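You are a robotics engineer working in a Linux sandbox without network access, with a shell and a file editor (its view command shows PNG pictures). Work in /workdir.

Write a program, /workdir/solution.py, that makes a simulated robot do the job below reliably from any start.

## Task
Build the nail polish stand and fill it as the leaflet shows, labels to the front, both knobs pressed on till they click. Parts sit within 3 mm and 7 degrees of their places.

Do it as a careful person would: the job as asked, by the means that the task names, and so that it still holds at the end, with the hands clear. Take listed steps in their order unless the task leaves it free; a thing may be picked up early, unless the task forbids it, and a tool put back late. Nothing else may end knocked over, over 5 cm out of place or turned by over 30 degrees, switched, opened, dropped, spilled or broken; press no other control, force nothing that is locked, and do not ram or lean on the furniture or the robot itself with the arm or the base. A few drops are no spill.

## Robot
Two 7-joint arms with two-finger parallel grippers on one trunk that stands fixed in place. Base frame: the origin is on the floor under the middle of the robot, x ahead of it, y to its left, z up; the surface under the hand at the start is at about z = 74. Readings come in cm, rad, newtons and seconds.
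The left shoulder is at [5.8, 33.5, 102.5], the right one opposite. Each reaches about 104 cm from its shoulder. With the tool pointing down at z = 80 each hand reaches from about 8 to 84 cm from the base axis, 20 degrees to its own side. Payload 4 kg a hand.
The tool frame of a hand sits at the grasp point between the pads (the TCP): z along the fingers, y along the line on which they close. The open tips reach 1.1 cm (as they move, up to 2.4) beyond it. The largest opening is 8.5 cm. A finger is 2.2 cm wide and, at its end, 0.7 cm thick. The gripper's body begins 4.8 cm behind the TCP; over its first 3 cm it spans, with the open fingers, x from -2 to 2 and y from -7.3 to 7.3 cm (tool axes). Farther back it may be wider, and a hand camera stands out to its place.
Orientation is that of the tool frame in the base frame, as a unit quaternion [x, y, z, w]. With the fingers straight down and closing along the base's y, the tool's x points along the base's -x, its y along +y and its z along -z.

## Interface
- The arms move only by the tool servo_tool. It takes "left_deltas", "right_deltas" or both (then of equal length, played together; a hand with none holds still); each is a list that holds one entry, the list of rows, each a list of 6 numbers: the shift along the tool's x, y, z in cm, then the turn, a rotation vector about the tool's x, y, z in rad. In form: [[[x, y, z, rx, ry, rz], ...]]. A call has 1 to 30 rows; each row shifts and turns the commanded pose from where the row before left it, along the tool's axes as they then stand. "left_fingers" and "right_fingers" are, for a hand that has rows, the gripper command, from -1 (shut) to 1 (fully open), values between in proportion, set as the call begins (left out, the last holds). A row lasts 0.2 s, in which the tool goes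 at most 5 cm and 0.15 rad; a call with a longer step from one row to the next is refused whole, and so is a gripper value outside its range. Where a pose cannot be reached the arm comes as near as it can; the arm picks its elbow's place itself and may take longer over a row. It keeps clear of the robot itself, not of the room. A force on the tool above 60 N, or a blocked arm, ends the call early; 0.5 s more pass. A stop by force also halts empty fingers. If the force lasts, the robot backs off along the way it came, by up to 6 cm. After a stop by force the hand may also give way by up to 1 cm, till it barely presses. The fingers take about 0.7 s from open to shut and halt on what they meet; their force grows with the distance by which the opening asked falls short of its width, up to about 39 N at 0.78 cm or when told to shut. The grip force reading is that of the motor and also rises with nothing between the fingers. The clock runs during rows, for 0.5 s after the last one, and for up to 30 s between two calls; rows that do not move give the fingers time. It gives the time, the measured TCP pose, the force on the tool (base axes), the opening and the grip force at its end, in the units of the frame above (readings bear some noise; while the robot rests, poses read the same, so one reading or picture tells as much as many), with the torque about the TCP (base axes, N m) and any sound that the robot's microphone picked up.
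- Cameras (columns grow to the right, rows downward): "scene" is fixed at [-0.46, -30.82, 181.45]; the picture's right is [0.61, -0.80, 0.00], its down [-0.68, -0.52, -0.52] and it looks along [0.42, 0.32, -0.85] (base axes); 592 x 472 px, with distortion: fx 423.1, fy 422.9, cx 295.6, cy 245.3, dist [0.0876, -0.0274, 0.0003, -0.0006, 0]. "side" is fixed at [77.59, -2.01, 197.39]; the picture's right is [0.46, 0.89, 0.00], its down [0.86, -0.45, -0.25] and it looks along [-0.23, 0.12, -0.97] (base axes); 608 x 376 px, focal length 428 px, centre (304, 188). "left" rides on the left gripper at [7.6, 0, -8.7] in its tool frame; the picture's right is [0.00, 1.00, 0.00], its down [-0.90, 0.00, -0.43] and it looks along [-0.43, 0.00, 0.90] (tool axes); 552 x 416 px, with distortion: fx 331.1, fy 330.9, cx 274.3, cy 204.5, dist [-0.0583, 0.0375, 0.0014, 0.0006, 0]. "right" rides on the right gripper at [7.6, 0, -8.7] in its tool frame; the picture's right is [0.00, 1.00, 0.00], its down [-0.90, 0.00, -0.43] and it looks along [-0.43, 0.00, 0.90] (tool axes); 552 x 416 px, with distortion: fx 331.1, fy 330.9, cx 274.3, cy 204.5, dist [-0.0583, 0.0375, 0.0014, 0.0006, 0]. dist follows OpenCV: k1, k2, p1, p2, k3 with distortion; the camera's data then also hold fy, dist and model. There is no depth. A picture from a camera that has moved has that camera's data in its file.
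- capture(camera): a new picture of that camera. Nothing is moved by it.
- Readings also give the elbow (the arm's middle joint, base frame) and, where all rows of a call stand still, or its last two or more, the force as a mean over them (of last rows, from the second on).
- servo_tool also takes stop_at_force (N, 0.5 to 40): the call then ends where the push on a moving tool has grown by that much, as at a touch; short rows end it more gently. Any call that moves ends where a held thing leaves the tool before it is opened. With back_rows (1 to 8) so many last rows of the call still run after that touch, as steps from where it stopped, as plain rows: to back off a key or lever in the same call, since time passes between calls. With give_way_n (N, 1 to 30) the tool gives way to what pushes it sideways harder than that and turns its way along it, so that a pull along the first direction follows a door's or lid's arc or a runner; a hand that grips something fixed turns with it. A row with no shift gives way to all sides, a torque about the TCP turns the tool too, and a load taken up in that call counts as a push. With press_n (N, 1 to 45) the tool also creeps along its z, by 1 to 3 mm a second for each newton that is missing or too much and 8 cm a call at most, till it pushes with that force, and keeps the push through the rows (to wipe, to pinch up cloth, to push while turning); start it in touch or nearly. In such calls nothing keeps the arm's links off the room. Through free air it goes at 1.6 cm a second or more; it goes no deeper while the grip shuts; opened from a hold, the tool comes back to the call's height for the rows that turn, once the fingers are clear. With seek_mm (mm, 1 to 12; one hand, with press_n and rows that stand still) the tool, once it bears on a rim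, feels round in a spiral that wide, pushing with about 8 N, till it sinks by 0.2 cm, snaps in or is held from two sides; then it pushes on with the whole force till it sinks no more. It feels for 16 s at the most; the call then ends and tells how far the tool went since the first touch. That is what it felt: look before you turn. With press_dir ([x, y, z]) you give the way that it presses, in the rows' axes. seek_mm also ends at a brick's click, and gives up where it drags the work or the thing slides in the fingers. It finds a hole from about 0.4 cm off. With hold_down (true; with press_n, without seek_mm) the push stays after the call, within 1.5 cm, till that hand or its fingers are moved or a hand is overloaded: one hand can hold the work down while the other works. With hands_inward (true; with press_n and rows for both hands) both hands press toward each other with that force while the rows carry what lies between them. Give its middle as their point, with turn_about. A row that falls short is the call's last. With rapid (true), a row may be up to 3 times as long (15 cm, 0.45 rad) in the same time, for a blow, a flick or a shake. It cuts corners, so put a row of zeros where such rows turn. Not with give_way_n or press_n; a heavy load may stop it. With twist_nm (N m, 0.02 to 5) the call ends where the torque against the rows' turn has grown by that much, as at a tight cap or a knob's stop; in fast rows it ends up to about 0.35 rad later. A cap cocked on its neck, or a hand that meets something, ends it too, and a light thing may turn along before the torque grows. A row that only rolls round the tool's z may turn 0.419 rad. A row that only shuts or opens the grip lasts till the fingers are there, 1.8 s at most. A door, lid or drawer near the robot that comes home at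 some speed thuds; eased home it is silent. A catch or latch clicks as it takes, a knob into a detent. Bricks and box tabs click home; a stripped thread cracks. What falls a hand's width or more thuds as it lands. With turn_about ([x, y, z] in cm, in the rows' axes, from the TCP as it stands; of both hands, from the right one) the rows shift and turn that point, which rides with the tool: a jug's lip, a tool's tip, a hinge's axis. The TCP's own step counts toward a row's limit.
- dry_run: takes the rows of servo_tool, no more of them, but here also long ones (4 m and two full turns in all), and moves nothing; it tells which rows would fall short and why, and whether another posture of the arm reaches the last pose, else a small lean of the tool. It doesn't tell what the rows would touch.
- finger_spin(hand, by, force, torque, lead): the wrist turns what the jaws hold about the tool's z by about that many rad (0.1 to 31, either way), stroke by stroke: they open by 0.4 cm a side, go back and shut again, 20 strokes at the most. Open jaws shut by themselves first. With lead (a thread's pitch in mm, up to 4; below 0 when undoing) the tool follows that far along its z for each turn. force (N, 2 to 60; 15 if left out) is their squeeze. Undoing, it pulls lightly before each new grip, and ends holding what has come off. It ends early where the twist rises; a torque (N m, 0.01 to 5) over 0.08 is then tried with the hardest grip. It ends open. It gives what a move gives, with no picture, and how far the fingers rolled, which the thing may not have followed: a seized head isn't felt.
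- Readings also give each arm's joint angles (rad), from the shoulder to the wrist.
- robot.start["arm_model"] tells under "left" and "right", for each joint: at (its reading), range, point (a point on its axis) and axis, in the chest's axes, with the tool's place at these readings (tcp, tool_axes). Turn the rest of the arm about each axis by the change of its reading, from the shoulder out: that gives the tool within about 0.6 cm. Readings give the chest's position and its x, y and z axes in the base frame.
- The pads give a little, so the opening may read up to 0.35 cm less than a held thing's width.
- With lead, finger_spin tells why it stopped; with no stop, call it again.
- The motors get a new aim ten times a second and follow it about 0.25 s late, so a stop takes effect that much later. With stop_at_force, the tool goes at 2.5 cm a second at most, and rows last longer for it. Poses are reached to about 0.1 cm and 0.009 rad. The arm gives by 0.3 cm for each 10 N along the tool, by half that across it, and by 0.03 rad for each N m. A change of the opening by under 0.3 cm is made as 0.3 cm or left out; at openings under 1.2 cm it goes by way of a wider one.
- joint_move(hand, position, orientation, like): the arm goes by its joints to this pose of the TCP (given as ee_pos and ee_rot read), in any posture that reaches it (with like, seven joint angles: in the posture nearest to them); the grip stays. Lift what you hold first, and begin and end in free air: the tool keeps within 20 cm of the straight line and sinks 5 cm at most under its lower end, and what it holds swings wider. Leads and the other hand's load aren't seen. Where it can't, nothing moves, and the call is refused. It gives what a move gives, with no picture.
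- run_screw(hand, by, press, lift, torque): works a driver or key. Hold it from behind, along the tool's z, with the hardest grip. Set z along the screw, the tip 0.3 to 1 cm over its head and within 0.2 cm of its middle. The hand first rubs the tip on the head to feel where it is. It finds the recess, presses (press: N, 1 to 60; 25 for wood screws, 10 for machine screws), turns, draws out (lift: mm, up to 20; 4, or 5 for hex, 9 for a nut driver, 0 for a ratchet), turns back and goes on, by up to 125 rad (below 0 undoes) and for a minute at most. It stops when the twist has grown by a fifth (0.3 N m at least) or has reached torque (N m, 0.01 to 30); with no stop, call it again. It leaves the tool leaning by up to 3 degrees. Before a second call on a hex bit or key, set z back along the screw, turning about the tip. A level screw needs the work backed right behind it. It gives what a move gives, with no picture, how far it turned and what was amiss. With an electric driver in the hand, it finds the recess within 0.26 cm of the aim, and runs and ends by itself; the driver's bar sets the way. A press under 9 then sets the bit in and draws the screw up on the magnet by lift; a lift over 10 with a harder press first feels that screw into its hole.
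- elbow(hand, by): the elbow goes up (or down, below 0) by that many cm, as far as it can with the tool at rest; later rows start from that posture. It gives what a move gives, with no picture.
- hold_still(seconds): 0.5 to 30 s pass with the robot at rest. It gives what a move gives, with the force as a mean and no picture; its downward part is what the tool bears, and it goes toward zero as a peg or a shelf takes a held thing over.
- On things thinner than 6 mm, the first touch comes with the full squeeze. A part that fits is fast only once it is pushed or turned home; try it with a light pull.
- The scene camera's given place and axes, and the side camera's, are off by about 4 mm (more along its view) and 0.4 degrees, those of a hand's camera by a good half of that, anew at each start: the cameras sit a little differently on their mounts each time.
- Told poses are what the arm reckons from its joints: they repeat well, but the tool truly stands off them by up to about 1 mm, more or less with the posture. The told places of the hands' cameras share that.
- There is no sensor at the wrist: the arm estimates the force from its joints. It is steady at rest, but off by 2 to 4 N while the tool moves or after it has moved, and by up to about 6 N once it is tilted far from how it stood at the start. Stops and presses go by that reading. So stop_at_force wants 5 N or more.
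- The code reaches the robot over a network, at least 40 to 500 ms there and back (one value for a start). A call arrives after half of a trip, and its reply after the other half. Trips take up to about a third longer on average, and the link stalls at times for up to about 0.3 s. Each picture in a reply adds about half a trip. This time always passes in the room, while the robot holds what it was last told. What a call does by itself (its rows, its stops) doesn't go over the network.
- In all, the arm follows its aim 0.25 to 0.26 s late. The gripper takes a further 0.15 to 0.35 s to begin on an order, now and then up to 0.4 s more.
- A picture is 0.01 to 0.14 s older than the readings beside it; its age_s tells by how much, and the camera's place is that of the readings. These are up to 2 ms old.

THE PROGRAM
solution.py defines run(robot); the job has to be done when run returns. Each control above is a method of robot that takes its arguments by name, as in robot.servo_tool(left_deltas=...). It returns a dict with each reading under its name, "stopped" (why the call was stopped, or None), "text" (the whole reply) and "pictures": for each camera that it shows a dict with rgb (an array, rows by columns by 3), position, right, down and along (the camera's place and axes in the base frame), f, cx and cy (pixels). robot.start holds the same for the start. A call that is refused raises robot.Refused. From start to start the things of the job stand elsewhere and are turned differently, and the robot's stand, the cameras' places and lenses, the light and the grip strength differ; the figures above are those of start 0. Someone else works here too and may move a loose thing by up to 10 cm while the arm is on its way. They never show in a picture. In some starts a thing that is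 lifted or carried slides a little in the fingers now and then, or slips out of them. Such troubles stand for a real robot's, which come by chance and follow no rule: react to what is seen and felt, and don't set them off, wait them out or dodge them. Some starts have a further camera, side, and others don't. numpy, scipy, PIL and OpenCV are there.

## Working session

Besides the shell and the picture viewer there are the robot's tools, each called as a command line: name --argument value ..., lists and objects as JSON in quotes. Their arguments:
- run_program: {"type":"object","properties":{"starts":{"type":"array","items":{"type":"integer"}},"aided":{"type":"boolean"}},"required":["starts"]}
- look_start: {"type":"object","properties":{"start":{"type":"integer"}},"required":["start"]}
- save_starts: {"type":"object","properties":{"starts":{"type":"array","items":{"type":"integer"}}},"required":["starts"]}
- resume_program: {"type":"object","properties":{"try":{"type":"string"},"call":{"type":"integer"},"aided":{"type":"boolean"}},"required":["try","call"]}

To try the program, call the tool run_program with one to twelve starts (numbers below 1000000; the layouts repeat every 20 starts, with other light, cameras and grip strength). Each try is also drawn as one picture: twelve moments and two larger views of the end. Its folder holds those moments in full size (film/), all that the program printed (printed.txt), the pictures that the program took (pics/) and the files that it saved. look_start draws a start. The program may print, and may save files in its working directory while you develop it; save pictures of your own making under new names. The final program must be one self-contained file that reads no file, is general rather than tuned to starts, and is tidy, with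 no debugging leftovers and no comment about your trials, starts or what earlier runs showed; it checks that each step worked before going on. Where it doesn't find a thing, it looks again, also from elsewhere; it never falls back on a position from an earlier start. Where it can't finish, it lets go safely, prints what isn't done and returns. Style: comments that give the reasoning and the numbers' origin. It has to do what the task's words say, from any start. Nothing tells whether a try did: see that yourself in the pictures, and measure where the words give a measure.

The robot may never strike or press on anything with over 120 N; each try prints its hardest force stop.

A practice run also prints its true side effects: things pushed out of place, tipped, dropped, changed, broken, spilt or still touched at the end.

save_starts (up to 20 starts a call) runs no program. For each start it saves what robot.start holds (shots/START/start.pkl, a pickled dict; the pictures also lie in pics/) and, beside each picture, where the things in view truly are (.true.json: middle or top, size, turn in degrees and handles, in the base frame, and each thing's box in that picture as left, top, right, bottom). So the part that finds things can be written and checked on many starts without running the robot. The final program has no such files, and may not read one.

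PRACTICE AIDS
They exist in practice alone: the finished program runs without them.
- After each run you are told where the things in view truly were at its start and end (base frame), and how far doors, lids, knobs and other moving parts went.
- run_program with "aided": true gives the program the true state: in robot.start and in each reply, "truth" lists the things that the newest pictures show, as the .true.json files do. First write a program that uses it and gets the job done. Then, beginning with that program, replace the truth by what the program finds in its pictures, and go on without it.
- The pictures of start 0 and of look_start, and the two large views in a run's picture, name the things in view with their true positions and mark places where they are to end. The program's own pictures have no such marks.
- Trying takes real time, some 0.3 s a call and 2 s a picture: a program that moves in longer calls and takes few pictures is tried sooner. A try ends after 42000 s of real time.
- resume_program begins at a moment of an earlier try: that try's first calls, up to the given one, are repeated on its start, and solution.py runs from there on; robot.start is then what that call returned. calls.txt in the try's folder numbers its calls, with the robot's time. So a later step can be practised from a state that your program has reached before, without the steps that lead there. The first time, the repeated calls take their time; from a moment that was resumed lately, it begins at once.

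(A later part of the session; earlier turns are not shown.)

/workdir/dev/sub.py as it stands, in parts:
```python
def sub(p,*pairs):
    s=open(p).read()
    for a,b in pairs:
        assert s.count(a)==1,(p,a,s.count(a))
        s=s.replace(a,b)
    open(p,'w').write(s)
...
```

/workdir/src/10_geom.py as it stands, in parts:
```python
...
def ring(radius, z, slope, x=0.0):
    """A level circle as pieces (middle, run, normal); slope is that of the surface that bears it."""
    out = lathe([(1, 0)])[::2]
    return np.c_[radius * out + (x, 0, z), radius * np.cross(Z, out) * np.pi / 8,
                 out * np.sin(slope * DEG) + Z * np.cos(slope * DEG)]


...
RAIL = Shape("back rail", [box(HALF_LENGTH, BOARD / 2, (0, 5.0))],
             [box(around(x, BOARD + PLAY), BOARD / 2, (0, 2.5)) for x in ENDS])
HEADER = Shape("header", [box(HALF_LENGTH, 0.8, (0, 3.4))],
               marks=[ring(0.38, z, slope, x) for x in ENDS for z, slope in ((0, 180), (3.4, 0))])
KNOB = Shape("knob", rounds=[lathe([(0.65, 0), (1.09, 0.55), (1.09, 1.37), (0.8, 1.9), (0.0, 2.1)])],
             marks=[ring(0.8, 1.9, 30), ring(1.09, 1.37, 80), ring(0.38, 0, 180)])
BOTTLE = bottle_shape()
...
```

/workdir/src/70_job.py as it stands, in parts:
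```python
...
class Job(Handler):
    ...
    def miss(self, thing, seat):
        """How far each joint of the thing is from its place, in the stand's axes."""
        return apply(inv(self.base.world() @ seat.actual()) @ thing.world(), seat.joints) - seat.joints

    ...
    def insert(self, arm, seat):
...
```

```bash
cd /workdir && cat src/40_kit.py src/50_stock.py
```

```text
# ---------------------------------------------------------------- the leaflet

# Seen from the front, from left to right; the bottom row first.
ROWS = (("red", "orange", "yellow"), ("green", "blue", "purple", "pink"), ("brown", "grey", "black"))


class Seat:
    """A part's place in the stand; depth is how far above it the part first meets its bearers."""

    def __init__(self, shape, place, depth, bearers=(), colour=None):
        self.shape, self.depth, self.bearers, self.colour = shape, depth, bearers, colour
        self.pose = shift(place) @ shift(0, 0, BASE.high[2] - TONGUE)
        self.thing = None
        # Two points of the part that have to meet their counterparts.
        half = {SIDE: (0, 5.0), BOTTLE: (1.0, 1.0), KNOB: (0, 0)}.get(shape, (SIDE_X, 0))
        self.joints = np.outer((1, -1), (*half, 0))

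    def __str__(self):
        return str(Thing(self.shape, self.pose, self.colour))

    def actual(self):
        """The place as the bearers really stand, which have some play in their own joints."""
        if not self.bearers:
            return self.pose
        a, b = [apply(s.thing.pose @ inv(s.pose), point) - point for s, point in
                zip((self.bearers[0], self.bearers[-1]), apply(self.pose, self.joints + self.depth * Z))]
        twist = np.cross(self.joints[0], a - b)[2] / (2 * norm(self.joints[0]) ** 2 + 1e-9)
        return shift((a + b) / 2 * (1, 1, 0)) @ self.pose @ turn(twist * Z)


def leaflet():
    """The seats in the leaflet's order."""
    sides = [Seat(SIDE, (x, 0, 0), TONGUE) for x in (SIDE_X, -SIDE_X)]
    tiers = [Seat(shape, (0, y, z), PEG_HEIGHT, sides) for shape, y, z in zip((TIER3, TIER4, TIER3), STEP_Y, STEP_Z)]
    rail = Seat(RAIL, (0, RAIL_Y, NOTCH_FLOOR - 2.5), NOTCH_LIP - NOTCH_FLOOR + 2.5, sides)
    bottles = [Seat(BOTTLE, (x, STEP_Y[i], STEP_Z[i] + WELL_FLOOR), TIER3.high[2] - WELL_FLOOR, [tiers[i]], colour)
               for i in (2, 1, 0) for x, colour in zip(well_places(len(ROWS[i])), ROWS[i])]
    header = Seat(HEADER, (0, DOWEL_Y, POST_TOP), DOWEL_TOP - POST_TOP, sides)
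    top = POST_TOP + HEADER.high[2]
    knobs = [Seat(KNOB, (side.pose[0, 3], DOWEL_Y, top), DOWEL_TOP - top, [side]) for side in sides]
    return [*sides, *tiers, rail, *bottles, header, *knobs]


# ---------------------------------------------------------------- grasps

class Grasp:
    """The tool's pose in a part's frame; the fingers' lowest corner is level with the point."""

    def __init__(self, width, point, heading, lean, cost=0.0):
        self.width, self.cost = width, cost + abs(lean) / 30
        lean *= DEG
        self.pads = tool_pose(np.add(point, Z * (1.1 * abs(np.sin(lean)) + 0.6 * np.cos(lean))), heading * DEG, lean)
        self.pose = self.pads @ shift(0, 0, 0.6 - tip_reach(width))


def grasps(shape):
    """The ways to hold a part that is the right way up; leaning the hand adds to the reach."""
    product = itertools.product
    if shape is SIDE:       # by the top step, over its centre of mass, the camera over the steps
        return [Grasp(BOARD, (0, 2.6, 7.3), 90, lean) for lean in (10, 20, 30)] + [Grasp(BOARD, (0, 1.4, 7.3), 90, 0, 1)]
    if shape is BOTTLE:     # by the cap, the camera facing the label
        return [Grasp(1.5, (0, 0, 4.4), 90 + a, lean, abs(a) / 30)
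                for a, lean in product((7.5, -7.5, 22.5, -22.5), (0, 10, 20, 30, -10, -20))]
    if shape is KNOB:
        return [Grasp(2.2, (0, 0, 0.25), a, lean) for a, lean in product(range(0, 360, 30), (0, 15))]
    # Long parts are held a little off their middle, so that the camera sees one of their joints.
    width, z = 2 * shape.high[1], max(0.2, shape.high[2] - 2.2)
    return [Grasp(width, (-way * x, 0, z), 90 - 90 * way, lean, abs(x - 1.5) / 5)
            for way, x, lean in product((1, -1), (1.5, 0, 3, -1.5, -3), (0, 15, -15, 25, -25))]


def same_looks(shape):
    """The turns about the upright that leave a part looking the same."""
    return [turn(a * DEG * Z) for a in range(0, 360, {SIDE: 360, BOTTLE: 360, KNOB: 90}.get(shape, 180))]


def label_evidence(views, bottle, known):
    """Above 0 where the pictures show a label on the bottle's front, below 0 where they show none.

    The label, 1.15 to 2.9 cm up, is compared with the polish over and under it, which has the
    same light, in the channel where the polish is darkest. Print and blur leave at least three
    tenths of the contrast between white and polish; gloss on a bare face gives two at the most.
    """
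    channel = np.argmin(COLOURS[bottle.colour])
    full = np.log(COLOURS["white"][channel] / COLOURS[bottle.colour][channel])
    points, evidence = grid(span(0.6, 0.15), [-1.3], (0.65, 3.22, 1.5, 1.75, 2.0, 2.25, 2.5)), 0.0
    for view in views:
        eye = apply(inv(bottle.world(view)), view.camera()[:3, 3]) - (0, -1.3, 2.0)
        pixels_per_cm = view.focal[0] * -eye[1] / norm(eye) ** 2
        colours = view.colours(apply(bottle.world(view), points), known)
        if pixels_per_cm > 2 and len(colours) == len(points):
            rows = colours[:, channel].reshape(-1, 7).mean(0) + 1
            contrast = np.log(rows[2:].mean() / rows[:2].mean()) / full
            evidence += (pixels_per_cm - 1.5) * np.clip(contrast / 0.22 - 1, -1, 1)
    return evidence


def likeness(view, bottle, known):
    """How well light and dark on a bottle that faces the camera agree with its white cap and label."""
    eye = apply(inv(bottle.world(view)), view.camera()[:3, 3])
    axis = grid(span(0.3, 0.3), [0], np.arange(1.6, 7.3, 0.2))
    points = np.vstack([grid(np.linspace(-1.1, 1.1, 9), [-1.3], np.arange(0.35, 3.4, 0.2)),
                        axis[~rays_hit(axis, eye, box(1.3, (-1.35, -1.25), (0, 3.7))[None], 0)]])
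    white = rays_hit(points, eye, np.array([box(0.92, (-1.32, -1.28), (1.26, 2.92)), box(0.65, 0.65, (4.12, 7.6))]), 0)
    channel, others = np.argmin(COLOURS[bottle.colour]), [t for t in known if t is not bottle]
    light, dark = [np.log(view.colours(apply(bottle.world(view), points[part]), others)[:, channel] + 10)
                   for part in (white, ~white)]
    if min(len(light), len(dark)) < 5:
        return 0.0
    return np.corrcoef(np.r_[light, dark], np.repeat((1, 0), (len(light), len(dark))))[0, 1]


# ---------------------------------------------------------------- taking stock

POSTURE = [-1.05, 0.4, -0.6, 1.37, 0.18, 1.7, 2.9]      # at rest: elbow up and a little out
OVERHEAD = 107.0    # the TCP's height from which a hand camera sees half the table's depth

# Where the left hand looks from (x, y, heading, lean); the right one mirrors it. Opposite
# headings also show how the cameras sit on their mounts.
STATIONS = np.array([(48, 46, 20, -8), (48, 27, 0, -8), (48, 8, 0, -8), (46, 14, 90, -10),
                     (38, 8, 180, -10), (38, 27, 180, -10), (38, 46, 180, -10)])
DETOURS = ((0, 0, 0, 0), (7, -9, -15, 8), (-4, 9, 15, 0))       # from one survey to the next


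class Surveyor(Cell):
    """Finds the stand and the parts, with the hand cameras alone: they see best and are always there."""

    def __init__(self, robot):
        super().__init__(robot)
        self.seats = leaflet()
        self.base = self.rack = None
        self.overview = []

    def fitted(self):
        return [s.thing for s in self.seats if s.thing]

    def frame(self):
        """The boards that are already in the stand."""
        return [t for t in self.fitted() if t.shape not in (BOTTLE, KNOB)]

    def loose(self):
        return [t for t in self.things if t.parent is None and t.shape not in (BASE, RACK)]

    def lacking(self):
        """Shape and colour of each part whose place isn't known."""
        wanted, known = [collections.Counter((a.shape, a.colour) for a in group) for group in (self.seats, self.things)]
        return list((wanted - known).elements())

    def unfold(self):
        """Brings both arms from wherever they start into a known posture, clear of the table."""
        for arm in self.arms:
            arm.rise(max(0.0, arm.rest[2, 3] - arm.aim[2, 3]))
            self.call("joint_move", hand=arm.name, position=arm.rest[:3, 3].tolist(), like=POSTURE,
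                      orientation=Rotation.from_matrix(arm.rest[:3, :3]).as_quat().tolist())
            arm.aim, arm.heading, arm.doubt = arm.world(), arm.course(arm.rest, 0.0)[3], SCATTER

    def make_way(self, arm):
        for other in self.arms:
            if other is not arm and norm(other.aim[:3, 3] - other.rest[:3, 3]) > 1:
                other.travel(other.rest)

    def survey(self, detour):
        views = []
        for arm in self.arms:
            self.make_way(arm)
            for x, y, heading, lean in STATIONS + detour:
                arm.travel(tool_pose((x, y * arm.sign, OVERHEAD), heading * DEG * arm.sign, lean * DEG))
                views.append(self.look(arm))
        return views

    def take_stock(self):
        """Finds the stand and all other parts anew; while some are lacking, from other places too."""
        for detour in DETOURS:
            self.overview = self.survey(detour)
            if self.find_stand(self.overview):
                self.find_loose(self.overview)
                note('STOCK', self.readings['clock'], len(self.things), [(s.name, c) for s, c in self.lacking()])
                if not self.lacking() or detour is DETOURS[-1]:
                    return
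        raise Trouble("the base is not to be seen")

    def calibrate(self, views, things, reaches):
        freedom = {t: on_a_level(t) for t in things}
        freedom.update({v.sway: [0.03] * 3 + [0.0005] * 3 for v in views})
        if not self.fitted():
            freedom.update({v.mount: [0.3] * 3 + [0.006] * 3 for v in views})
        share = fit(views, things, freedom, self.things, reaches)
        note('calibrate', round(share, 2), *[sv(m.pose) for m in self.mounts.values()])

    def find_stand(self, views):
        guesses = [pose for _, pose in candidates(views, BASE, resting(BASE), [], True)[:2]]
        if self.fitted():
            base, before = self.base, self.base.pose
            guesses = [before] + [pose @ spin for pose in guesses for spin in same_looks(BASE)]
        elif guesses:
            # Broad parts can be found with the cameras as told, and then show how these really sit.
            planks = [Thing(PLANK, pose) for _, pose in candidates(views, PLANK, resting(PLANK), [], True)[:3]]
            base, before = Thing(BASE, guesses[0]), guesses[0]
            self.calibrate(views, [base, *planks], (10, 6, 3))
            # The base fits either way round: its front is taken to face the robot, or else the left.
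            guesses = [max((pose @ spin for spin in same_looks(BASE)), key=lambda p: p[:3, 1] @ (X - 0.6 * Y))
                       for pose in guesses]
        else:
            return False
        share = best_fit(views, base, guesses, on_a_level(base), [base, *self.fitted()], self.frame())
        note('stand', round(share, 2), sv(before, base.pose))
        if share < FOUND:
            base.pose = before
            return False
        self.base = base
        for seat in self.seats:
            if seat.thing and not self.in_place(views, seat):
                seat.thing = None
        return True

    def in_place(self, views, seat):
        """Whether the pictures leave no reason to think that the seat's part has left it."""
        thing, before = seat.thing, seat.thing.pose
        share = fit(views, [thing], {thing: [0.1] * 3 + [0.02] * 3}, self.things, unseen=1.0)
        off = norm(apply(thing.pose, seat.joints) - apply(seat.pose, seat.joints)).max()
        note('  in place', seat, round(share, 2), round(off, 2))
        thing.pose = before
        # A part that isn't down in its joint is off by the joint's depth, 0.9 cm or more.
        return share > 0.68 and off < 0.5

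    def find_loose(self, views):
        self.things = [self.base, *self.fitted()]

        def find(shapes, level=TABLE):
            count = sum(shape in shapes for shape, _ in self.lacking())
            ways = [(s, resting(s, level)) for s in shapes]
            found = sightings(views, ways, self.things, self.cards <= TABLE, count) if count else []
            self.things += found
            return found

        boards = find([HEADER]) + find([TIER3, TIER4])
        racked = find([SIDE], TABLE + 0.7) + find([RAIL], TABLE + 0.5)
        self.calibrate(views, [self.base, *boards, *racked], (4, 2, 2))
        if len(racked) == 3:
            middle = np.mean([t.pose[:3, 3] for t in racked], axis=0)
            self.rack = Thing(RACK, shift(*middle[:2], TABLE) @ turn(yaw_of(racked[0].pose) * Z))
            self.cards = cards_relief(views, self.things)
        self.things += [self.rack] * bool(self.rack)
        names = [colour for _, colour in self.lacking() if colour]
        bottles = find([BOTTLE])
        if bottles:
            colours = np.array([polish_colour(views, b, self.things) for b in bottles])
            for name, i in zip(*linear_sum_assignment([colour_gap(colours, n) for n in names])):
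                bottles[i].colour = names[name]
                self.face_label(views, bottles[i])
        find([KNOB])

    def face_label(self, views, bottle):
        """Turns the bottle's frame so that its front is the face most likely to bear the label.

        Returns whether the label is sure to be on the face that was the front before.
        """
        others = [t for t in self.things if t is not bottle]
        faces = [Thing(BOTTLE, bottle.pose @ turn(a * DEG * Z), bottle.colour) for a in (0, 90, 180, 270)]
        bottle.labels += [label_evidence(views, face, others) for face in faces]
        note('faces', bottle.colour, bottle.labels)
        # Among faces not yet seen, the one toward the robot is the easiest to look at.
        best = np.argmax(bottle.labels + [0.1 * face.pose[0, 1] for face in faces])
        bottle.pose, bottle.labels = faces[best].pose, np.roll(bottle.labels, -best)
        bottle.marked = best == 0 and bottle.labels[0] > 0.7
        return bottle.marked

    def fit_stand(self, view):
        """Follows the stand, which slides easily, and the play of its boards."""
        freedom = {t: [0.02] * 3 + [0.002, 0.008 if t.shape is SIDE else 0.002, 0.002] for t in self.frame()}
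        freedom[self.base] = [0.3, 0.3, 0.04, 0.001, 0.001, 0.03]
        before = {t: t.pose for t in freedom}
        share = fit([view], list(freedom), freedom, self.things)
        note('  stand', round(share, 2), sv(before[self.base], self.base.pose)[[0, 1, 2, 5]], 'lean', np.array([sv(s.pose, s.thing.pose)[4] for s in self.seats[:2] if s.thing]))
        if share < 0.7:     # a stand that has slid along one of its axes still has half its edges in place
            for thing, pose in before.items():
                thing.pose = pose
            raise Trouble("the stand is not where it was")
```

```bash
cd /workdir && cat src/60_handle.py src/70_job.py
```

```text
# ---------------------------------------------------------------- picking up and putting down

HOVER = 7.0         # above a grasp, the camera sees the whole part between the open fingers
TOUCH = 8.0         # N; the force reading wanders by up to 4 N in free air


def lookout(thing, grasp):
    """Where the hand looks at a thing before it takes it; a label shows better from farther back."""
    return shift(HOVER * Z) @ thing.world() @ shift(0, -3.0 * (thing.shape is BOTTLE), 0) @ grasp.pose


class Handler(Surveyor):
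    def pick(self, arm, thing, grasp, opening, share):
        """Lifts a thing of whose outline the hand has just seen that share."""
        pose = thing.world() @ grasp.pose
        arm.grip(opening)
        arm.move(shift(HOVER * Z) @ pose)
        arm.reckon()
        met = arm.move(pose, stride=0.5, stop_at_force=TOUCH)
        if not met:
            arm.grip(0)
            note('grip', arm.read('grip_width'), arm.read('grasp_force'), sv(pose, arm.world()))
        before = thing.pose
        spread = [0.15, 0.15, 0.05, 0.02, 0.02, 0.1]
        if (met or abs(arm.read("grip_width") - grasp.width) > 0.4
                or noted('closed', fit([self.look(arm)], [thing], {thing: spread}, self.things)) < share - 0.25):
            arm.grip(opening)
            arm.rise(HOVER)
            raise Trouble(f"the fingers missed the {thing}")
        thing.pose = arm.hold = inv(arm.world()) @ before
        thing.parent, arm.load = arm, thing
        if arm.rise(2.0, stride=0.5):
            raise Trouble(f"the {thing} did not come up")

    def fit_load(self, view, arm):
        """Finds how the load lies in the fingers; returns the share of its outline that was found."""
        load = arm.load
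        pads = shift(0, 0, tip_reach(arm.read("grip_width")) - 0.6)
        # The pads leave a load free to slide between them and to swing; a round cap may also turn.
        spread = {BOTTLE: [0.1, 0.1, 0.03, 0.01, 0.05, 0.15], KNOB: [0.2, 0.1, 0.03, 0.003, 0.003, 0.003]}
        spread = spread_about(inv(arm.hold) @ pads, spread.get(load.shape, [0.1, 0.1, 0.05, 0.01, 0.02, 0.02]))

        def rate(share):
            """A label's print has edges enough to hold a wrong fit, so its light and dark count too."""
            return share * (likeness(view, load, self.things) if load.shape is BOTTLE else 1.0)

        firm = best_fit([view], load, [arm.hold], spread, self.things)
        note('  load', round(firm, 2), sv(inv(pads) @ load.pose @ inv(arm.hold) @ pads), round(rate(1), 2))
        if firm < 0.85 or norm(apply(load.pose - arm.hold, load.shape.middle)) > 0.2:
            # What hangs right under the pads doesn't swing when it slides.
            firm, swings = rate(firm), [0] if load.shape in (BOTTLE, KNOB) else span(0.24, 0.12)
            guesses = [shift(-slide * arm.world()[2, :3]) @ pads @ turn(swing * Y) @ inv(pads) @ arm.hold
                       for slide, swing in grid(np.arange(-0.9, 2.2, 0.3), swings)]
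            slid = best_fit([view], load, guesses, spread * (1, 1, 6, 1, 1, 1), self.things, rate=rate)
            note('  loose', round(firm, 2), round(slid, 2), sv(inv(pads) @ load.pose @ inv(arm.hold) @ pads))
            if slid > 1.12 * firm > 0:
                note('SLID')
                arm.hold = load.pose
        return best_fit([view], load, [arm.hold], spread, self.things)

    def let_go(self, arm, pose, parent):
        arm.load.pose, arm.load.parent, arm.load = pose, parent, None
        arm.grip(arm.read("grip_width") + 1.0)
        arm.rise(HOVER, stride=1.5)
        arm.grip(WIDE)

    def empty_hands(self):
        for arm in self.arms:
            if arm.load:
                raise RuntimeError('put down')
            arm.rise(max(0.0, OVERHEAD - arm.aim[2, 3]))
            arm.grip(WIDE)


# ---------------------------------------------------------------- the job

class Job(Handler):
    def hover_over(self, seat):
        """Where a part waits for a look: above its seat, and clear in front of steps and posts."""
        return self.base.world() @ shift(0, -1.6, seat.depth + 2.5) @ seat.pose

    def plan(self, things, seat):
        """The best arm, thing, grasp, opening and turn that suit both ends of the way, or None."""
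        here, options = self.relief(0.2), []
        for arm, thing, grasp, spin in itertools.product(self.arms, things, grasps(seat.shape), same_looks(seat.shape)):
            start, end = thing.world() @ grasp.pose, self.base.world() @ seat.pose @ spin @ grasp.pose
            strain = max(map(arm.strain, (start, lookout(thing, grasp), end, shift((seat.depth + 4) * Z) @ end)))
            if strain < 1:
                turning = abs(arm.unwound(start)[3] - arm.unwound(end)[3])
                cost = grasp.cost + 10 * max(0, strain - 0.92) + turning / 10 + norm((start - end)[:3, 3]) / 100
                options.append((cost + norm((start - arm.aim)[:3, 3]) / 200, arm, thing, grasp, spin))
        for _, arm, thing, grasp, spin in sorted(options, key=lambda o: o[0]):
            end = self.base.world() @ seat.pose @ spin @ grasp.pose
            if here.lack(apply(end, hand_points(grasp.width + 1.0))) < 0:
                for opening in grasp.width + np.array([1.8, 1.2, 0.7]):
                    if here.lack(apply(thing.world() @ grasp.pose, hand_points(opening))) < 0:
                        return arm, thing, grasp, opening, spin
        return None

    def fetch(self, seat):
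        """Picks up a part for the seat. Returns the arm that holds it."""
        things = [t for t in self.loose() if (t.shape, t.colour) == (seat.shape, seat.colour)]
        if not things:
            raise Trouble(f"the {seat} is not to be seen")
        for _ in range(8):
            plan = self.plan(things, seat)
            if plan is None:
                raise RuntimeError('no plan')
            arm, thing, grasp, opening, spin = plan
            self.make_way(arm)
            arm.travel(lookout(thing, grasp))
            view, before = self.look(arm), thing.pose
            share = settle([view], thing, self.things)
            note('pre', arm.name, round(share, 2), sv(before, thing.pose), 'grasp', grasp.pose[:3, 2], opening)
            if share < FOUND:
                raise Trouble(f"the {seat} is not where it was")
            if seat.shape is not BOTTLE or self.face_label([view], thing):
                self.pick(arm, thing, grasp, opening, share)
                thing.pose = arm.hold = thing.pose @ inv(spin)
                return arm
        raise Trouble(f"the {seat} shows no label")

    def measure(self, arm):
        """Finds the stand and the hand's load anew, both in the same picture."""
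        view = self.look(arm)
        if self.fit_load(view, arm) < 0.5:
            raise Trouble(f"the {arm.load} has shifted in the fingers")
        self.fit_stand(view)

    def miss(self, thing, seat):
        """How far each joint of the thing is from its place, in the stand's axes."""
        return apply(inv(self.base.world() @ seat.actual()) @ thing.world(), seat.joints) - seat.joints

    def align(self, arm, seat, offset):
        """Brings the load over its joint; returns whether it got there without a touch.

        The arm stops anywhere within a millimetre, which is twice the joints' play, so it steps
        aside and comes back until the readings say that it has stopped well.
        """
        goal = self.base.world() @ shift(offset + (seat.depth + 0.35) * Z) @ seat.actual() @ inv(arm.load.pose)
        above, front = shift(0.4 * Z) @ goal, -self.base.world()[:3, 1]
        for attempt in range(16):
            aside = shift(0.5 * front) @ above @ turn(np.sin(attempt * np.arange(2, 5)) * DEG)
            if arm.move(aside, above, above, goal, stride=1.0, stop_at_force=TOUCH):
                return False
            arm.reckon()
            miss = np.abs(self.miss(arm.load, seat) - offset)[:, :2].max()
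            if miss < (0.045 if seat.shape is BOTTLE else 0.03) + 0.002 * attempt:
                break
        note('    align', attempt, round(miss, 3))
        return True

    def lower(self, arm, seat):
        """Lowers the load into its seat; where it meets a rim, it tries again in a widening spiral."""
        for attempt in range(12):
            self.measure(arm)
            offset = apply(turn(2.4 * attempt * Z), 0.055 * np.sqrt(max(attempt - 1, 0)) * X)
            if self.align(arm, seat, offset):
                f = arm.read('force')
                arm.rise(-0.1 - self.miss(arm.load, seat)[:, 2].mean(), stride=0.2, stop_at_force=TOUCH)
                note('lowered', self.miss(arm.load, seat).ravel(), np.subtract(arm.read('force'), f))
                self.measure(arm)
                note('SEEN', attempt, self.miss(arm.load, seat).ravel())
                if np.abs(self.miss(arm.load, seat)).max() < 0.35:
                    return
            arm.rise(max(seat.depth + 1.5 - self.miss(arm.load, seat)[:, 2].min(), 1.0), stride=0.5)
        raise Trouble(f"the {seat} does not go in")

    def press_home(self, arm):
        """Presses a knob no harder than it takes to make it click; returns whether it did."""
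        for force in (15, 25, 35, 45):
            if "snap" not in self.sounds:
                w = arm.world()
                arm.press(force)
                note('press', force, self.sounds, arm.read('force'), self.readings.get(arm.name + '_mean force'), (arm.world() - w)[:3, 3], self.readings['clock'])
        return "snap" in self.sounds

    def insert(self, arm, seat):
        arm.travel(self.hover_over(seat) @ inv(arm.load.pose))
        self.sounds = ""
        self.lower(arm, seat)
        if seat.shape is KNOB and not self.press_home(arm):
            raise Trouble("the knob does not click")
        seat.thing = arm.load
        self.let_go(arm, seat.actual(), self.base)
        view = self.look(arm)
        self.fit_stand(view)
        if not self.in_place([view], seat):
            raise Trouble(f"the {seat} did not stay in its place")
        note('PLACED', seat, self.readings['clock'])

    def inspect(self):
        """Looks at the whole stand from the front, with both dowels in sight."""
        poses = [self.base.world() @ tool_pose((0, DOWEL_Y, DOWEL_TOP), 90 * DEG, lean * DEG) @ shift(4, 0, -11)
                 for lean in (25, 35, 15, 45, 0)]
        arm, pose = min(((a, p) for p in poses for a in self.arms), key=lambda o: max(o[0].strain(o[1]), 0.95))
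        self.make_way(arm)
        arm.travel(pose)
        view = self.look(arm)
        self.fit_stand(view)
        for seat in self.seats:
            if seat.thing and not self.in_place([view], seat):
                raise Trouble(f"the {seat} is not in its place")

    def build(self):
        for seat in self.seats:
            if seat.thing is None:
                note('==', seat)
                if seat.shape is HEADER:
                    self.inspect()
                self.insert(self.fetch(seat), seat)
        self.inspect()

    def work(self):
        """Builds the stand. After any trouble it looks at everything anew, while that gets it further."""
        self.unfold()
        most, setbacks = 0, 0
        while setbacks < 2:
            try:
                self.empty_hands()
                self.take_stock()
                self.build()
                break
            except (Trouble, self.robot.Refused) as trouble:
                print(f"Looking anew: {trouble}.")
                note('TROUBLE', trouble, self.readings['clock'])
                setbacks = 1 if len(self.fitted()) > most else setbacks + 1
                most = max(most, len(self.fitted()))
        self.empty_hands()
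        self.make_way(None)
        left = [str(s) for s in self.seats if s.thing is None]
        print("Not in place: " + ", ".join(left) if left else "The stand is built and filled.")


def run(robot):
    Job(robot).work()
```

```bash
cd /workdir; for f in aid sub sum drop x_drops stock show2 off show; do echo "#### $f"; cat dev/$f.py; done; ls; ls runs 2>/dev/null | tail -30; nproc; free -g
```

```text
#### aid
# ---- development aids (never part of the final program)
import pickle,time,sys
np.set_printoptions(precision=3,suppress=True,linewidth=200,floatmode='fixed')
KIND={'stand base':BASE,'stepped side':SIDE,'back rail':RAIL,'header sign':HEADER,'three-well tier':TIER3,'four-well tier':TIER4,'sealed polish':BOTTLE}
LOG=[]; TAG=['']; _TXT=[]
def note(*a):
    _TXT.append(' '.join(str(x) for x in a))
def save_log(extra=None):
    pickle.dump(LOG,open('log.pkl','wb')); open('notes.txt','w').write('\n'.join(_TXT)+'\n')
def sv(a,b=None):
    s=step_between(np.eye(4),a) if b is None else step_between(a,b)
    return np.r_[s[:3],s[3:]/DEG]
def from_truth(T):
    return [Thing(KIND[t['name']],shift(t['centre'])@turn(t['yaw']*DEG*Z)@shift(-KIND[t['name']].middle)) for t in T if t['name'] in KIND]
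def dump_things(c):
    return [(t.shape.name,t.colour,t.pose.copy(),None if t.parent is None else t.parent.name if t.parent in c.arms else 'base') for t in c.things]
def _look(s,arm):
    r=s.robot.capture(camera=arm.name); p=r['pictures'][arm.name]
    d=dict(tag=sys._getframe(1).f_code.co_name,picture=p,name=arm.name,tools={a.name:a.world() for a in s.arms},openings={a.name:a.read('grip_width') for a in s.arms},q=arm.read('joint angles'),truth=r.get('truth'),things=dump_things(s),mounts={k:m.pose.copy() for k,m in s.mounts.items()})
    LOG.append(d); note('  pic',len(LOG)-1,arm.name,d['tag'])
    v=View(p,arm.name,s.mounts[arm.name],d['tools'],d['openings']); v.index=len(LOG)-1
    return v
Cell.look=_look
_run=run
def run(robot):
    try: _run(robot)
    except Exception:
        import traceback; note(traceback.format_exc()); print(traceback.format_exc()[-300:])
    finally: save_log()
_call=Cell.call
def _c(s,control,**k):
    r=_call(s,control,**k); snd={a:b for a,b in s.readings.items() if 'sound' in a or 'heard' in a}
    if r or snd: note('  !',s.readings['clock'],sys._getframe(1).f_code.co_name,r,snd or '')
    return r
Cell.call=_c
def noted(tag,x):
    note(tag,np.round(x,2)); return x
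#### sub
def sub(p,*pairs):
    s=open(p).read()
    for a,b in pairs:
        assert s.count(a)==1,(p,a,s.count(a))
        s=s.replace(a,b)
    open(p,'w').write(s)
def between(p,a,b,new):
    s=open(p).read(); i=s.index(a); j=s.index(b,i) if b else len(s)
    open(p,'w').write(s[:i]+new+s[j:])
#### sum
# short digest of runs' notes
import sys,glob,re,numpy as np
for d in sorted(sum([glob.glob(f'/workdir/runs/{r}*') for r in sys.argv[1:]],[])):
    L=open(d+'/notes.txt').read().split('\n'); print('--',d.split('/')[-1]); seat=pic=''; o=[]
    for l in L:
        w=l.split()
        if not w: continue
        if w[0]=='==': seat=' '.join(w[1:]).replace(' bottle','').replace('-well tier','')
        elif w[0]=='pic': pic=w[1]
        elif w[0]=='stand' and float(w[1])<.8 or w[0]=='load' and float(w[1])<.8 or w[0]=='closed' and float(w[1])<.8: o.append(f'{seat}:{w[0]} {w[1]}@{pic}')
        elif w[0]=='pre' and float(w[2])<.8: o.append(f'{seat}:pre {w[2]}@{pic}')
        elif w[0]=='in' and (float(w[-2])<.7 or float(w[-1])>.3): o.append(f'in {w[2]} {w[-2]} {w[-1]}@{pic}')
        elif w[0]=='SEEN' and int(w[1])>0: o.append(f'{seat}:try{w[1]}')
        elif w[0]=='SLID': o.append(f'{seat}:SLID@{pic}')
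        elif w[0]=='press': o.append(' '.join(w[:3]) if w[2].startswith('snap') else 'p')
        elif w[0] in('TROUBLE','STOCK','RELAY','HAND','DOWN','FALLEN') or 'Error' in l: o.append('\n'+l[:150]+'@'+pic)
    print(' | '.join(o))
#### drop
# ---- development only: lets go of the load on the way, to practise the recovery
DROP={'at':None}
_servo=Arm.servo
def _dservo(s,rows,**o):
    if DROP['at'] is None or s.load is None or o: return _servo(s,rows,**o)
    k=DROP['at']
    if k>=len(rows): DROP['at']=k-len(rows); return _servo(s,rows)
    DROP['at']=None
    if k: _servo(s,rows[:k])
    note('FALLEN forced',s.load,s.load.middle())
    _servo(s,rows[k:k+2],**{f'{s.name}_fingers':(s.read('grip_width')+.5)/4.25-1})
    return 'the held thing left the tool'
Arm.servo=_dservo
def arm_drop(job,arm,seat,fraction):
    DROP['at']=int(fraction*(len(arm.rows(arm.route(job.hover_over(seat)@inv(arm.load.pose)),3.0)[0])-1))
#### x_drops
def _work(s):
    rng=np.random.default_rng(int(abs(s.readings['left_ee_pos'][0])*100))
    s.unfold(); s.take_stock()
    frame_first=s.base.pose[0,3]>50
    order=s.seats if frame_first else s.seats[::-1][:3]+s.seats[:6]
    if frame_first: order=order[:6]+order[16:][::-1]+order[6:16]
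    for i,seat in enumerate(order):
        note('==',seat)
        try:
            arm=s.fetch(seat)
            if not(frame_first and (i<6 or seat.colour in('brown','green'))): arm_drop(s,arm,seat,rng.uniform(0.1,1))
            s.insert(arm,seat)
        except (Trouble,RuntimeError) as e:
            note('TROUBLE',e)
            for a in s.arms: a.load=None
            s.empty_hands()
    note('STOCK'); s.survey(DETOURS[0])
Job.work=_work
#### stock
# offline take_stock on recorded first surveys + compare with truth + planner
exec(open('/workdir/dev/show.py').read().split("if __name__")[0])
import os
VERB='-v' in sys.argv
def note(*a):
    if VERB: print(*a)
def noted(t,x): return x
class R: start={'clock':0,**{f'{n}_{k}':v for n in('left','right') for k,v in(('ee_pos',[40,0,100]),('ee_rot',[0,1,0,0]),('grip_width',8.5))}}
def stocked(d,fresh=False):
    j=Job(R); c=d+'/stock.pkl'
    if os.path.exists(c) and not fresh: T,j.cards=pickle.load(open(c,'rb')); j.things=things_of(T); j.base=j.things[0]; j.rack=[t for t in j.things if t.shape is RACK][0]
    else:
        V,j.mounts=load(d+'/log.pkl',14); j.find_stand(V); j.find_loose(V); pickle.dump(([(t.shape.name,t.colour,t.pose,None) for t in j.things],j.cards),open(c,'wb'))
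    for a in j.arms: a.aim=a.rest; a.heading=a.course(a.rest,0)[3]
    return j
if __name__=='__main__':
  for d in sorted(sum([glob.glob(f'/workdir/runs/{r}*') for r in sys.argv[1:]],[])):
    t0=time.time(); j=stocked(d,True); s=int(d.split('start')[1]); out=[]
    for t in true_things(s):
        c=[u for u in j.things if u.shape is t.shape]
        if not c: out.append(f'NO {t}'); continue
        u=min(c,key=lambda u:norm(u.middle()-t.middle())); e=norm(u.middle()-t.middle()); a=wrap(yaw_of(u.pose)-yaw_of(t.pose),{BOTTLE:90 if u.labels[0]<.7 else 360,SIDE:360}.get(t.shape,180)*DEG)/DEG
        if e>.25 or abs(a)>3: out.append(f'{u} {e:.2f} {a:.0f}')
    print(s,len(j.things),out,[u.pose[:2,3].round(0) for u in j.things if u.shape is KNOB],round(time.time()-t0))
#### show2
# show2.py cols scale run:idx ... : overlay with the things as known at the NEXT picture if 'n' is appended
exec(open('/workdir/dev/show.py').read().split("if __name__")[0])
C={}; ims=[]
for a in sys.argv[3:]:
    r,i=a.split(':'); nxt=i.endswith('n'); raw=i.endswith('r'); i=int(i.rstrip('nr'))
    if r not in C: C[r]=load(run_dir(r.replace('_','_start'))+'/log.pkl')
    V,M=C[r]
    for k in M: M[k].pose=V[-1].log['mounts'][k]
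    im=draw(V[i],[] if raw else [t for t in things_of(V[i+nxt].log['things']) if t.shape is not RACK],float(sys.argv[2])); cv2.putText(im,f'{a} {V[i].tag}',(4,14),0,.5,(0,255,255),1); ims.append(im)
sheet(ims,int(sys.argv[1]))
#### off
"offline helpers: exec the src modules, load logs, draw overlays"
import glob,pickle,sys,time,json
for f in sorted(glob.glob('/workdir/src/*.py')): exec(compile(open(f).read(),f,'exec'))
np.set_printoptions(precision=3,suppress=True,linewidth=200,sign=' ',floatmode='fixed')
sys.path.insert(0,'/workdir/tmp')
from truth import truth
KIND={'stand base':BASE,'stepped side':SIDE,'back rail':RAIL,'header sign':HEADER,'three-well tier':TIER3,'four-well tier':TIER4,'sealed polish':BOTTLE}
def true_things(s):
    return [Thing(KIND[t['name']],shift(t['centre'])@turn(t['yaw']*DEG*Z)@shift(-KIND[t['name']].middle)) for t in truth(s%20)]
def load(f,n=None):
    mounts={n:Camera() for n in('left','right')}; V=[]
    for l in pickle.load(open(f,"rb"))[:n]:
        if l['name'] not in mounts: continue
        v=View(l['picture'],l['name'],mounts[l['name']],l['tools'],l['openings']); v.tag=l['tag']; v.q=l['q']; v.log=l; V.append(v)
    return V,mounts
def draw(v,things,scale=2,scene=None,flip=True,crop=None):
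    im=cv2.resize(np.clip(v.rgb[...,::-1],0,255).astype(np.uint8),None,fx=scale,fy=scale,interpolation=cv2.INTER_CUBIC)
    for t in things:
        m=Match(v,t,things if scene is None else scene,2)
        if not len(m.points): continue
        miss,tr=m.misses(1.)
        for p,a,b,w in zip(m.pixels,miss,tr,m.weight):
            c=(255,128,0) if w==0 else (0,255,0) if abs(a)<.4 and b>0 else (0,255,255) if abs(a)<1 and b>0 else (0,0,255)
            q=np.round((p+.5)*scale-.5).astype(int); im[q[1]:q[1]+1+(scale>2),q[0]:q[0]+1+(scale>2)]=c
    im=np.ascontiguousarray(im[::-1,::-1]) if flip else im
    if crop: im=im[int(crop[1]*scale):int(crop[3]*scale),int(crop[0]*scale):int(crop[2]*scale)]
    return im
def sheet(ims,cols,out='/workdir/tmp/a.png'):
    H=max(i.shape[0] for i in ims);W=max(i.shape[1] for i in ims)
    M=np.zeros((H*((len(ims)+cols-1)//cols),W*cols,3),np.uint8)
    for k,i in enumerate(ims): M[k//cols*H:k//cols*H+i.shape[0],k%cols*W:k%cols*W+i.shape[1]]=i
    cv2.imwrite(out,M)
def sv(a,b=None):
    s=step_between(np.eye(4),a) if b is None else step_between(a,b)
    return np.r_[s[:3],s[3:]/DEG]
def plane_ls(views,things,scene):
    keys={};A=[];b=[];W=[]
    for v in views:
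        for t in things:
            m=Match(v,t,scene,3)
            if not len(m.points): continue
            pcs=v.outline(t,scene); miss,tr=m.misses(1.5); P=t.world(v)
            for k in range(3):
                pass
            G=np.stack([((v.project(apply(P,m.points+.01*np.eye(3)[k]))-m.pixels)*m.normal).sum(1)/.01 for k in range(3)],1)
            for p,g,e,w in zip(pcs,G,miss,tr*m.weight):
                ax=np.abs(p[3:])>1e-9
                if ax.sum()!=1 or w<.02: continue
                if not any(np.isclose(p[:3],t.shape.edges[:,:3]).all(1)): continue
                r={}
                for k in np.nonzero(~ax)[0]: r[keys.setdefault((int(k),round(float(p[k]),2)),len(keys))]=g[k]
                A.append(r);b.append(e);W.append(w)
    M=np.zeros((len(A),len(keys)))
    for i,r in enumerate(A):
        for j,g in r.items(): M[i,j]=g
    W=np.array(W)/.3**2; H=M.T@(M*W[:,None])+np.eye(len(keys))/.3**2; x=np.linalg.solve(H,M.T@(W*b)); sd=np.sqrt(np.diag(np.linalg.inv(H)))
    for k in range(3): print(' ','xyz'[k],'  '.join(f'{v}:{v+x[j]:.3f}±{sd[j]*1000:.0f}' for (a,v),j in sorted(keys.items()) if a==k and sd[j]<.1))
def shape_ls(views,things,scene,make,p,freedom,its=6,reach=4):
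    "Gauss-Newton on shape parameters of round things: misses against outline change"
    p=np.array(p,float)
    for it in range(its):
        for t in things: t.shape=make(p)
        if freedom: fit(views,things,{t:freedom for t in things},scene,(reach,))
        A=[];b=[];W=[]
        S=[make(p+.02*np.eye(len(p))[k]) for k in range(len(p))]
        for v in views:
            for t in things:
                s0=t.shape; m=Match(v,t,scene,reach)
                if len(m.points)<8: continue
                miss,tr=m.misses(reach/2); J=[]
                for s in S:
                    t.shape=s; pc=np.hstack(v.outline(t,[])[:2]); q=v.project(apply(t.world(v),(pc[:,None,:3]+np.linspace(-.5,.5,5)[:,None]*pc[:,None,3:]).reshape(-1,3)))
                    d=q[None]-m.pixels[:,None]; j=np.argmin(norm(d),1); J.append((d[np.arange(len(j)),j]*m.normal).sum(1)/.02)
                t.shape=s0; A.append(np.array(J).T); b.append(miss); W.append(tr*m.weight)
        A=np.vstack(A);b=np.concatenate(b);W=np.concatenate(W)
        p+=np.linalg.solve(A.T@(A*W[:,None])+np.eye(len(p))*30,A.T@(W*b))
    print(p,np.sqrt((W*b*b).sum()/W.sum()))
    for t in things: t.shape=make(p)
    return p
def zoom(v,t,things,half=3,size=330,scene=None,at=None):
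    c=apply(t.world(v),t.shape.middle if at is None else at); r=half*v.focal[0]/norm(c-v.camera()[:3,3]); p=v.size-1-v.project(c)
    if not v.inside(p): return np.zeros((size,size,3),np.uint8)
    sc=size/2/r; im=draw(v,things,sc,scene); im=cv2.copyMakeBorder(im,size,size,size,size,0); q=(p*sc).astype(int)+size//2
    return np.ascontiguousarray(im[q[1]:q[1]+size,q[0]:q[0]+size])
def pair_ls(pairs,make,p,freedom,its=6,reach=3,damp=30):
    p=np.array(p,float)
    for it in range(its):
        A=[];b=[];W=[]; s0=make(p); S=[make(p+.02*np.eye(len(p))[k]) for k in range(len(p))]; H=np.eye(len(p))*damp; g=np.zeros(len(p))
        for v,t,scene in pairs:
            t.shape=s0; fit([v],[t],{t:freedom},scene,(reach,))
            m=Match(v,t,scene,reach)
            if len(m.points)<8: continue
            miss,tr=m.misses(reach/2); J=[]
            for s in S:
                t.shape=s; pc=np.hstack(v.outline(t,[])[:2]); q=v.project(apply(t.world(v),(pc[:,None,:3]+np.linspace(-.5,.5,5)[:,None]*pc[:,None,3:]).reshape(-1,3)))
                d=q[None]-m.pixels[:,None]; j=np.argmin(norm(d),1); J.append(np.clip((d[np.arange(len(j)),j]*m.normal).sum(1)/.02,-40,40))
            t.shape=s0
            for k in (0,1,5): J.append(((v.project(apply(t.world(v)@step_pose(np.eye(6)[k]*.001),m.points))-m.pixels)*m.normal).sum(1)/.001)
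            A=np.array(J).T; w=tr*m.weight; F=A.T@(A*w[:,None])+np.eye(len(J))*1e-3; f=A.T@(w*miss); n=len(p); K=F[:n,n:]@np.linalg.inv(F[n:,n:]+np.eye(3))
            H+=F[:n,:n]-K@F[n:,:n]; g+=f[:n]-K@f[n:]; b.append(miss); W.append(w)
        p+=np.linalg.solve(H,g)
    b=np.concatenate(b);W=np.concatenate(W); print(len(pairs),p,np.sqrt((W*b*b).sum()/W.sum()))
    return p
#### show
# show.py run cols scale idx... : pictures with the things as known at the NEXT picture (i.e. after fitting)
exec(open('/workdir/dev/off.py').read())
SH={s.name:s for s in(BASE,SIDE,TIER3,TIER4,RAIL,HEADER,KNOB,BOTTLE,RACK)}
class FakeArm:
    def __init__(s,n): s.name=n
    def world(s,view=None): return view.tools[s.name]
def things_of(l):
    T=[Thing(SH[n],p,c) for n,c,p,_ in l]
    for t,x in zip(T,l): t.parent=None if x[3] is None else [u for u in T if u.shape is BASE][0] if x[3]=='base' else FakeArm(x[3])
    return T
def run_dir(r): return sorted(glob.glob(f'/workdir/runs/{r}*'))[-1]
if __name__=='__main__':
    V,M=load(run_dir(sys.argv[1])+'/log.pkl'); ims=[]
    for i in map(int,sys.argv[4:]):
        v=V[i]
        for k in M: M[k].pose=V[-1].log['mounts'][k]
        im=draw(v,[t for t in things_of(v.log.get('after',v.log['things'])) if t.shape is not RACK],float(sys.argv[3])); cv2.putText(im,f'{i} {v.tag}',(4,14),0,.5,(0,255,255),1); ims.append(im)
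    sheet(ims,int(sys.argv[2]))
dev
pics
runs
shots
solution.py
src
src_014
start0
tmp
007_start7
008_start3
009_start0
010_start0
011_start0
012_start21
012_start22
012_start23
012_start26
013_start29
013_start30
013_start32
013_start34
013_start36
013_start37
013_start39
014_start0
014_start41
014_start42
014_start46
014_start54
014_start57
015_start14
016_start24
016_start25
016_start27
017_start61
017_start68
017_start75
017_start78
2
               total        used        free      shared  buff/cache   available
Mem:               3           0           3           0           0           3
Swap:              0           0           0
```

View /workdir/start0/pics/000_scene.png

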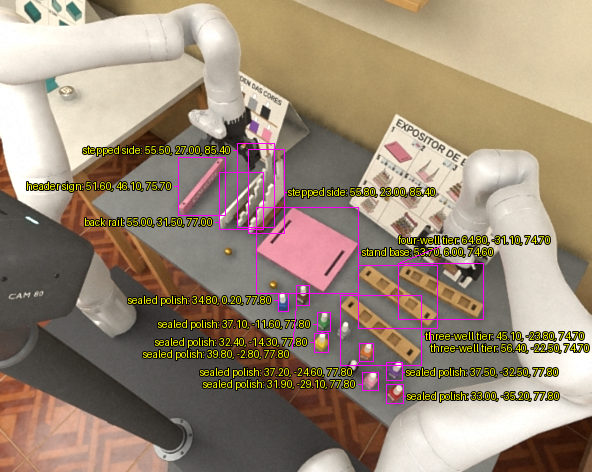

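```bash
cd /workdir && cat > tmp/ed.py <<'E'
import sys; sys.path.insert(0,'/workdir/dev')
from sub import *
sub('src/10_geom.py',("[(0.65, 0), (1.09, 0.55), (1.09, 1.37), (0.8, 1.9), (0.0, 2.1)]","[(0.66, 0), (1.085, 0.52), (1.085, 1.43), (0.8, 1.94), (0.0, 2.14)]"),
 ("ring(0.8, 1.9, 30), ring(1.09, 1.37, 80)","ring(0.8, 1.94, 30), ring(1.085, 1.43, 80)"))
sub('src/60_handle.py',('''        spread = {BOTTLE: [0.1, 0.1, 0.03, 0.01, 0.05, 0.15], KNOB: [0.2, 0.1, 0.03, 0.003, 0.003, 0.003]}
''','''        # Rail and header show little but their long edges, which say next to nothing about a swing.
        spread = {BOTTLE: [0.1, 0.1, 0.03, 0.01, 0.05, 0.15], KNOB: [0.2, 0.1, 0.03, 0.003, 0.03, 0.003],
                  RAIL: [0.1, 0.1, 0.05, 0.01, 0.002, 0.02], HEADER: [0.1, 0.1, 0.05, 0.01, 0.002, 0.02]}
'''),("np.arange(-0.9, 2.2, 0.3)","np.arange(-0.9, 3.4, 0.3)"))
sub('src/70_job.py',('''                if np.abs(self.miss(arm.load, seat)).max() < 0.35:
''','''                miss = np.abs(self.miss(arm.load, seat))
                if miss.mean(0).max() < 0.35 and miss.max() < seat.depth / 2:
'''))
sub('dev/x_drops.py',("            for a in s.arms: a.load=None\n","            for a in s.arms:\n                if a.load: s.things.remove(a.load)\n                a.load=None\n"))
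E
python3 tmp/ed.py && cat src/*.py dev/aid.py dev/drop.py dev/x_drops.py > solution.py && python3 -c "import solution" && echo ok
```

```text
ok
```

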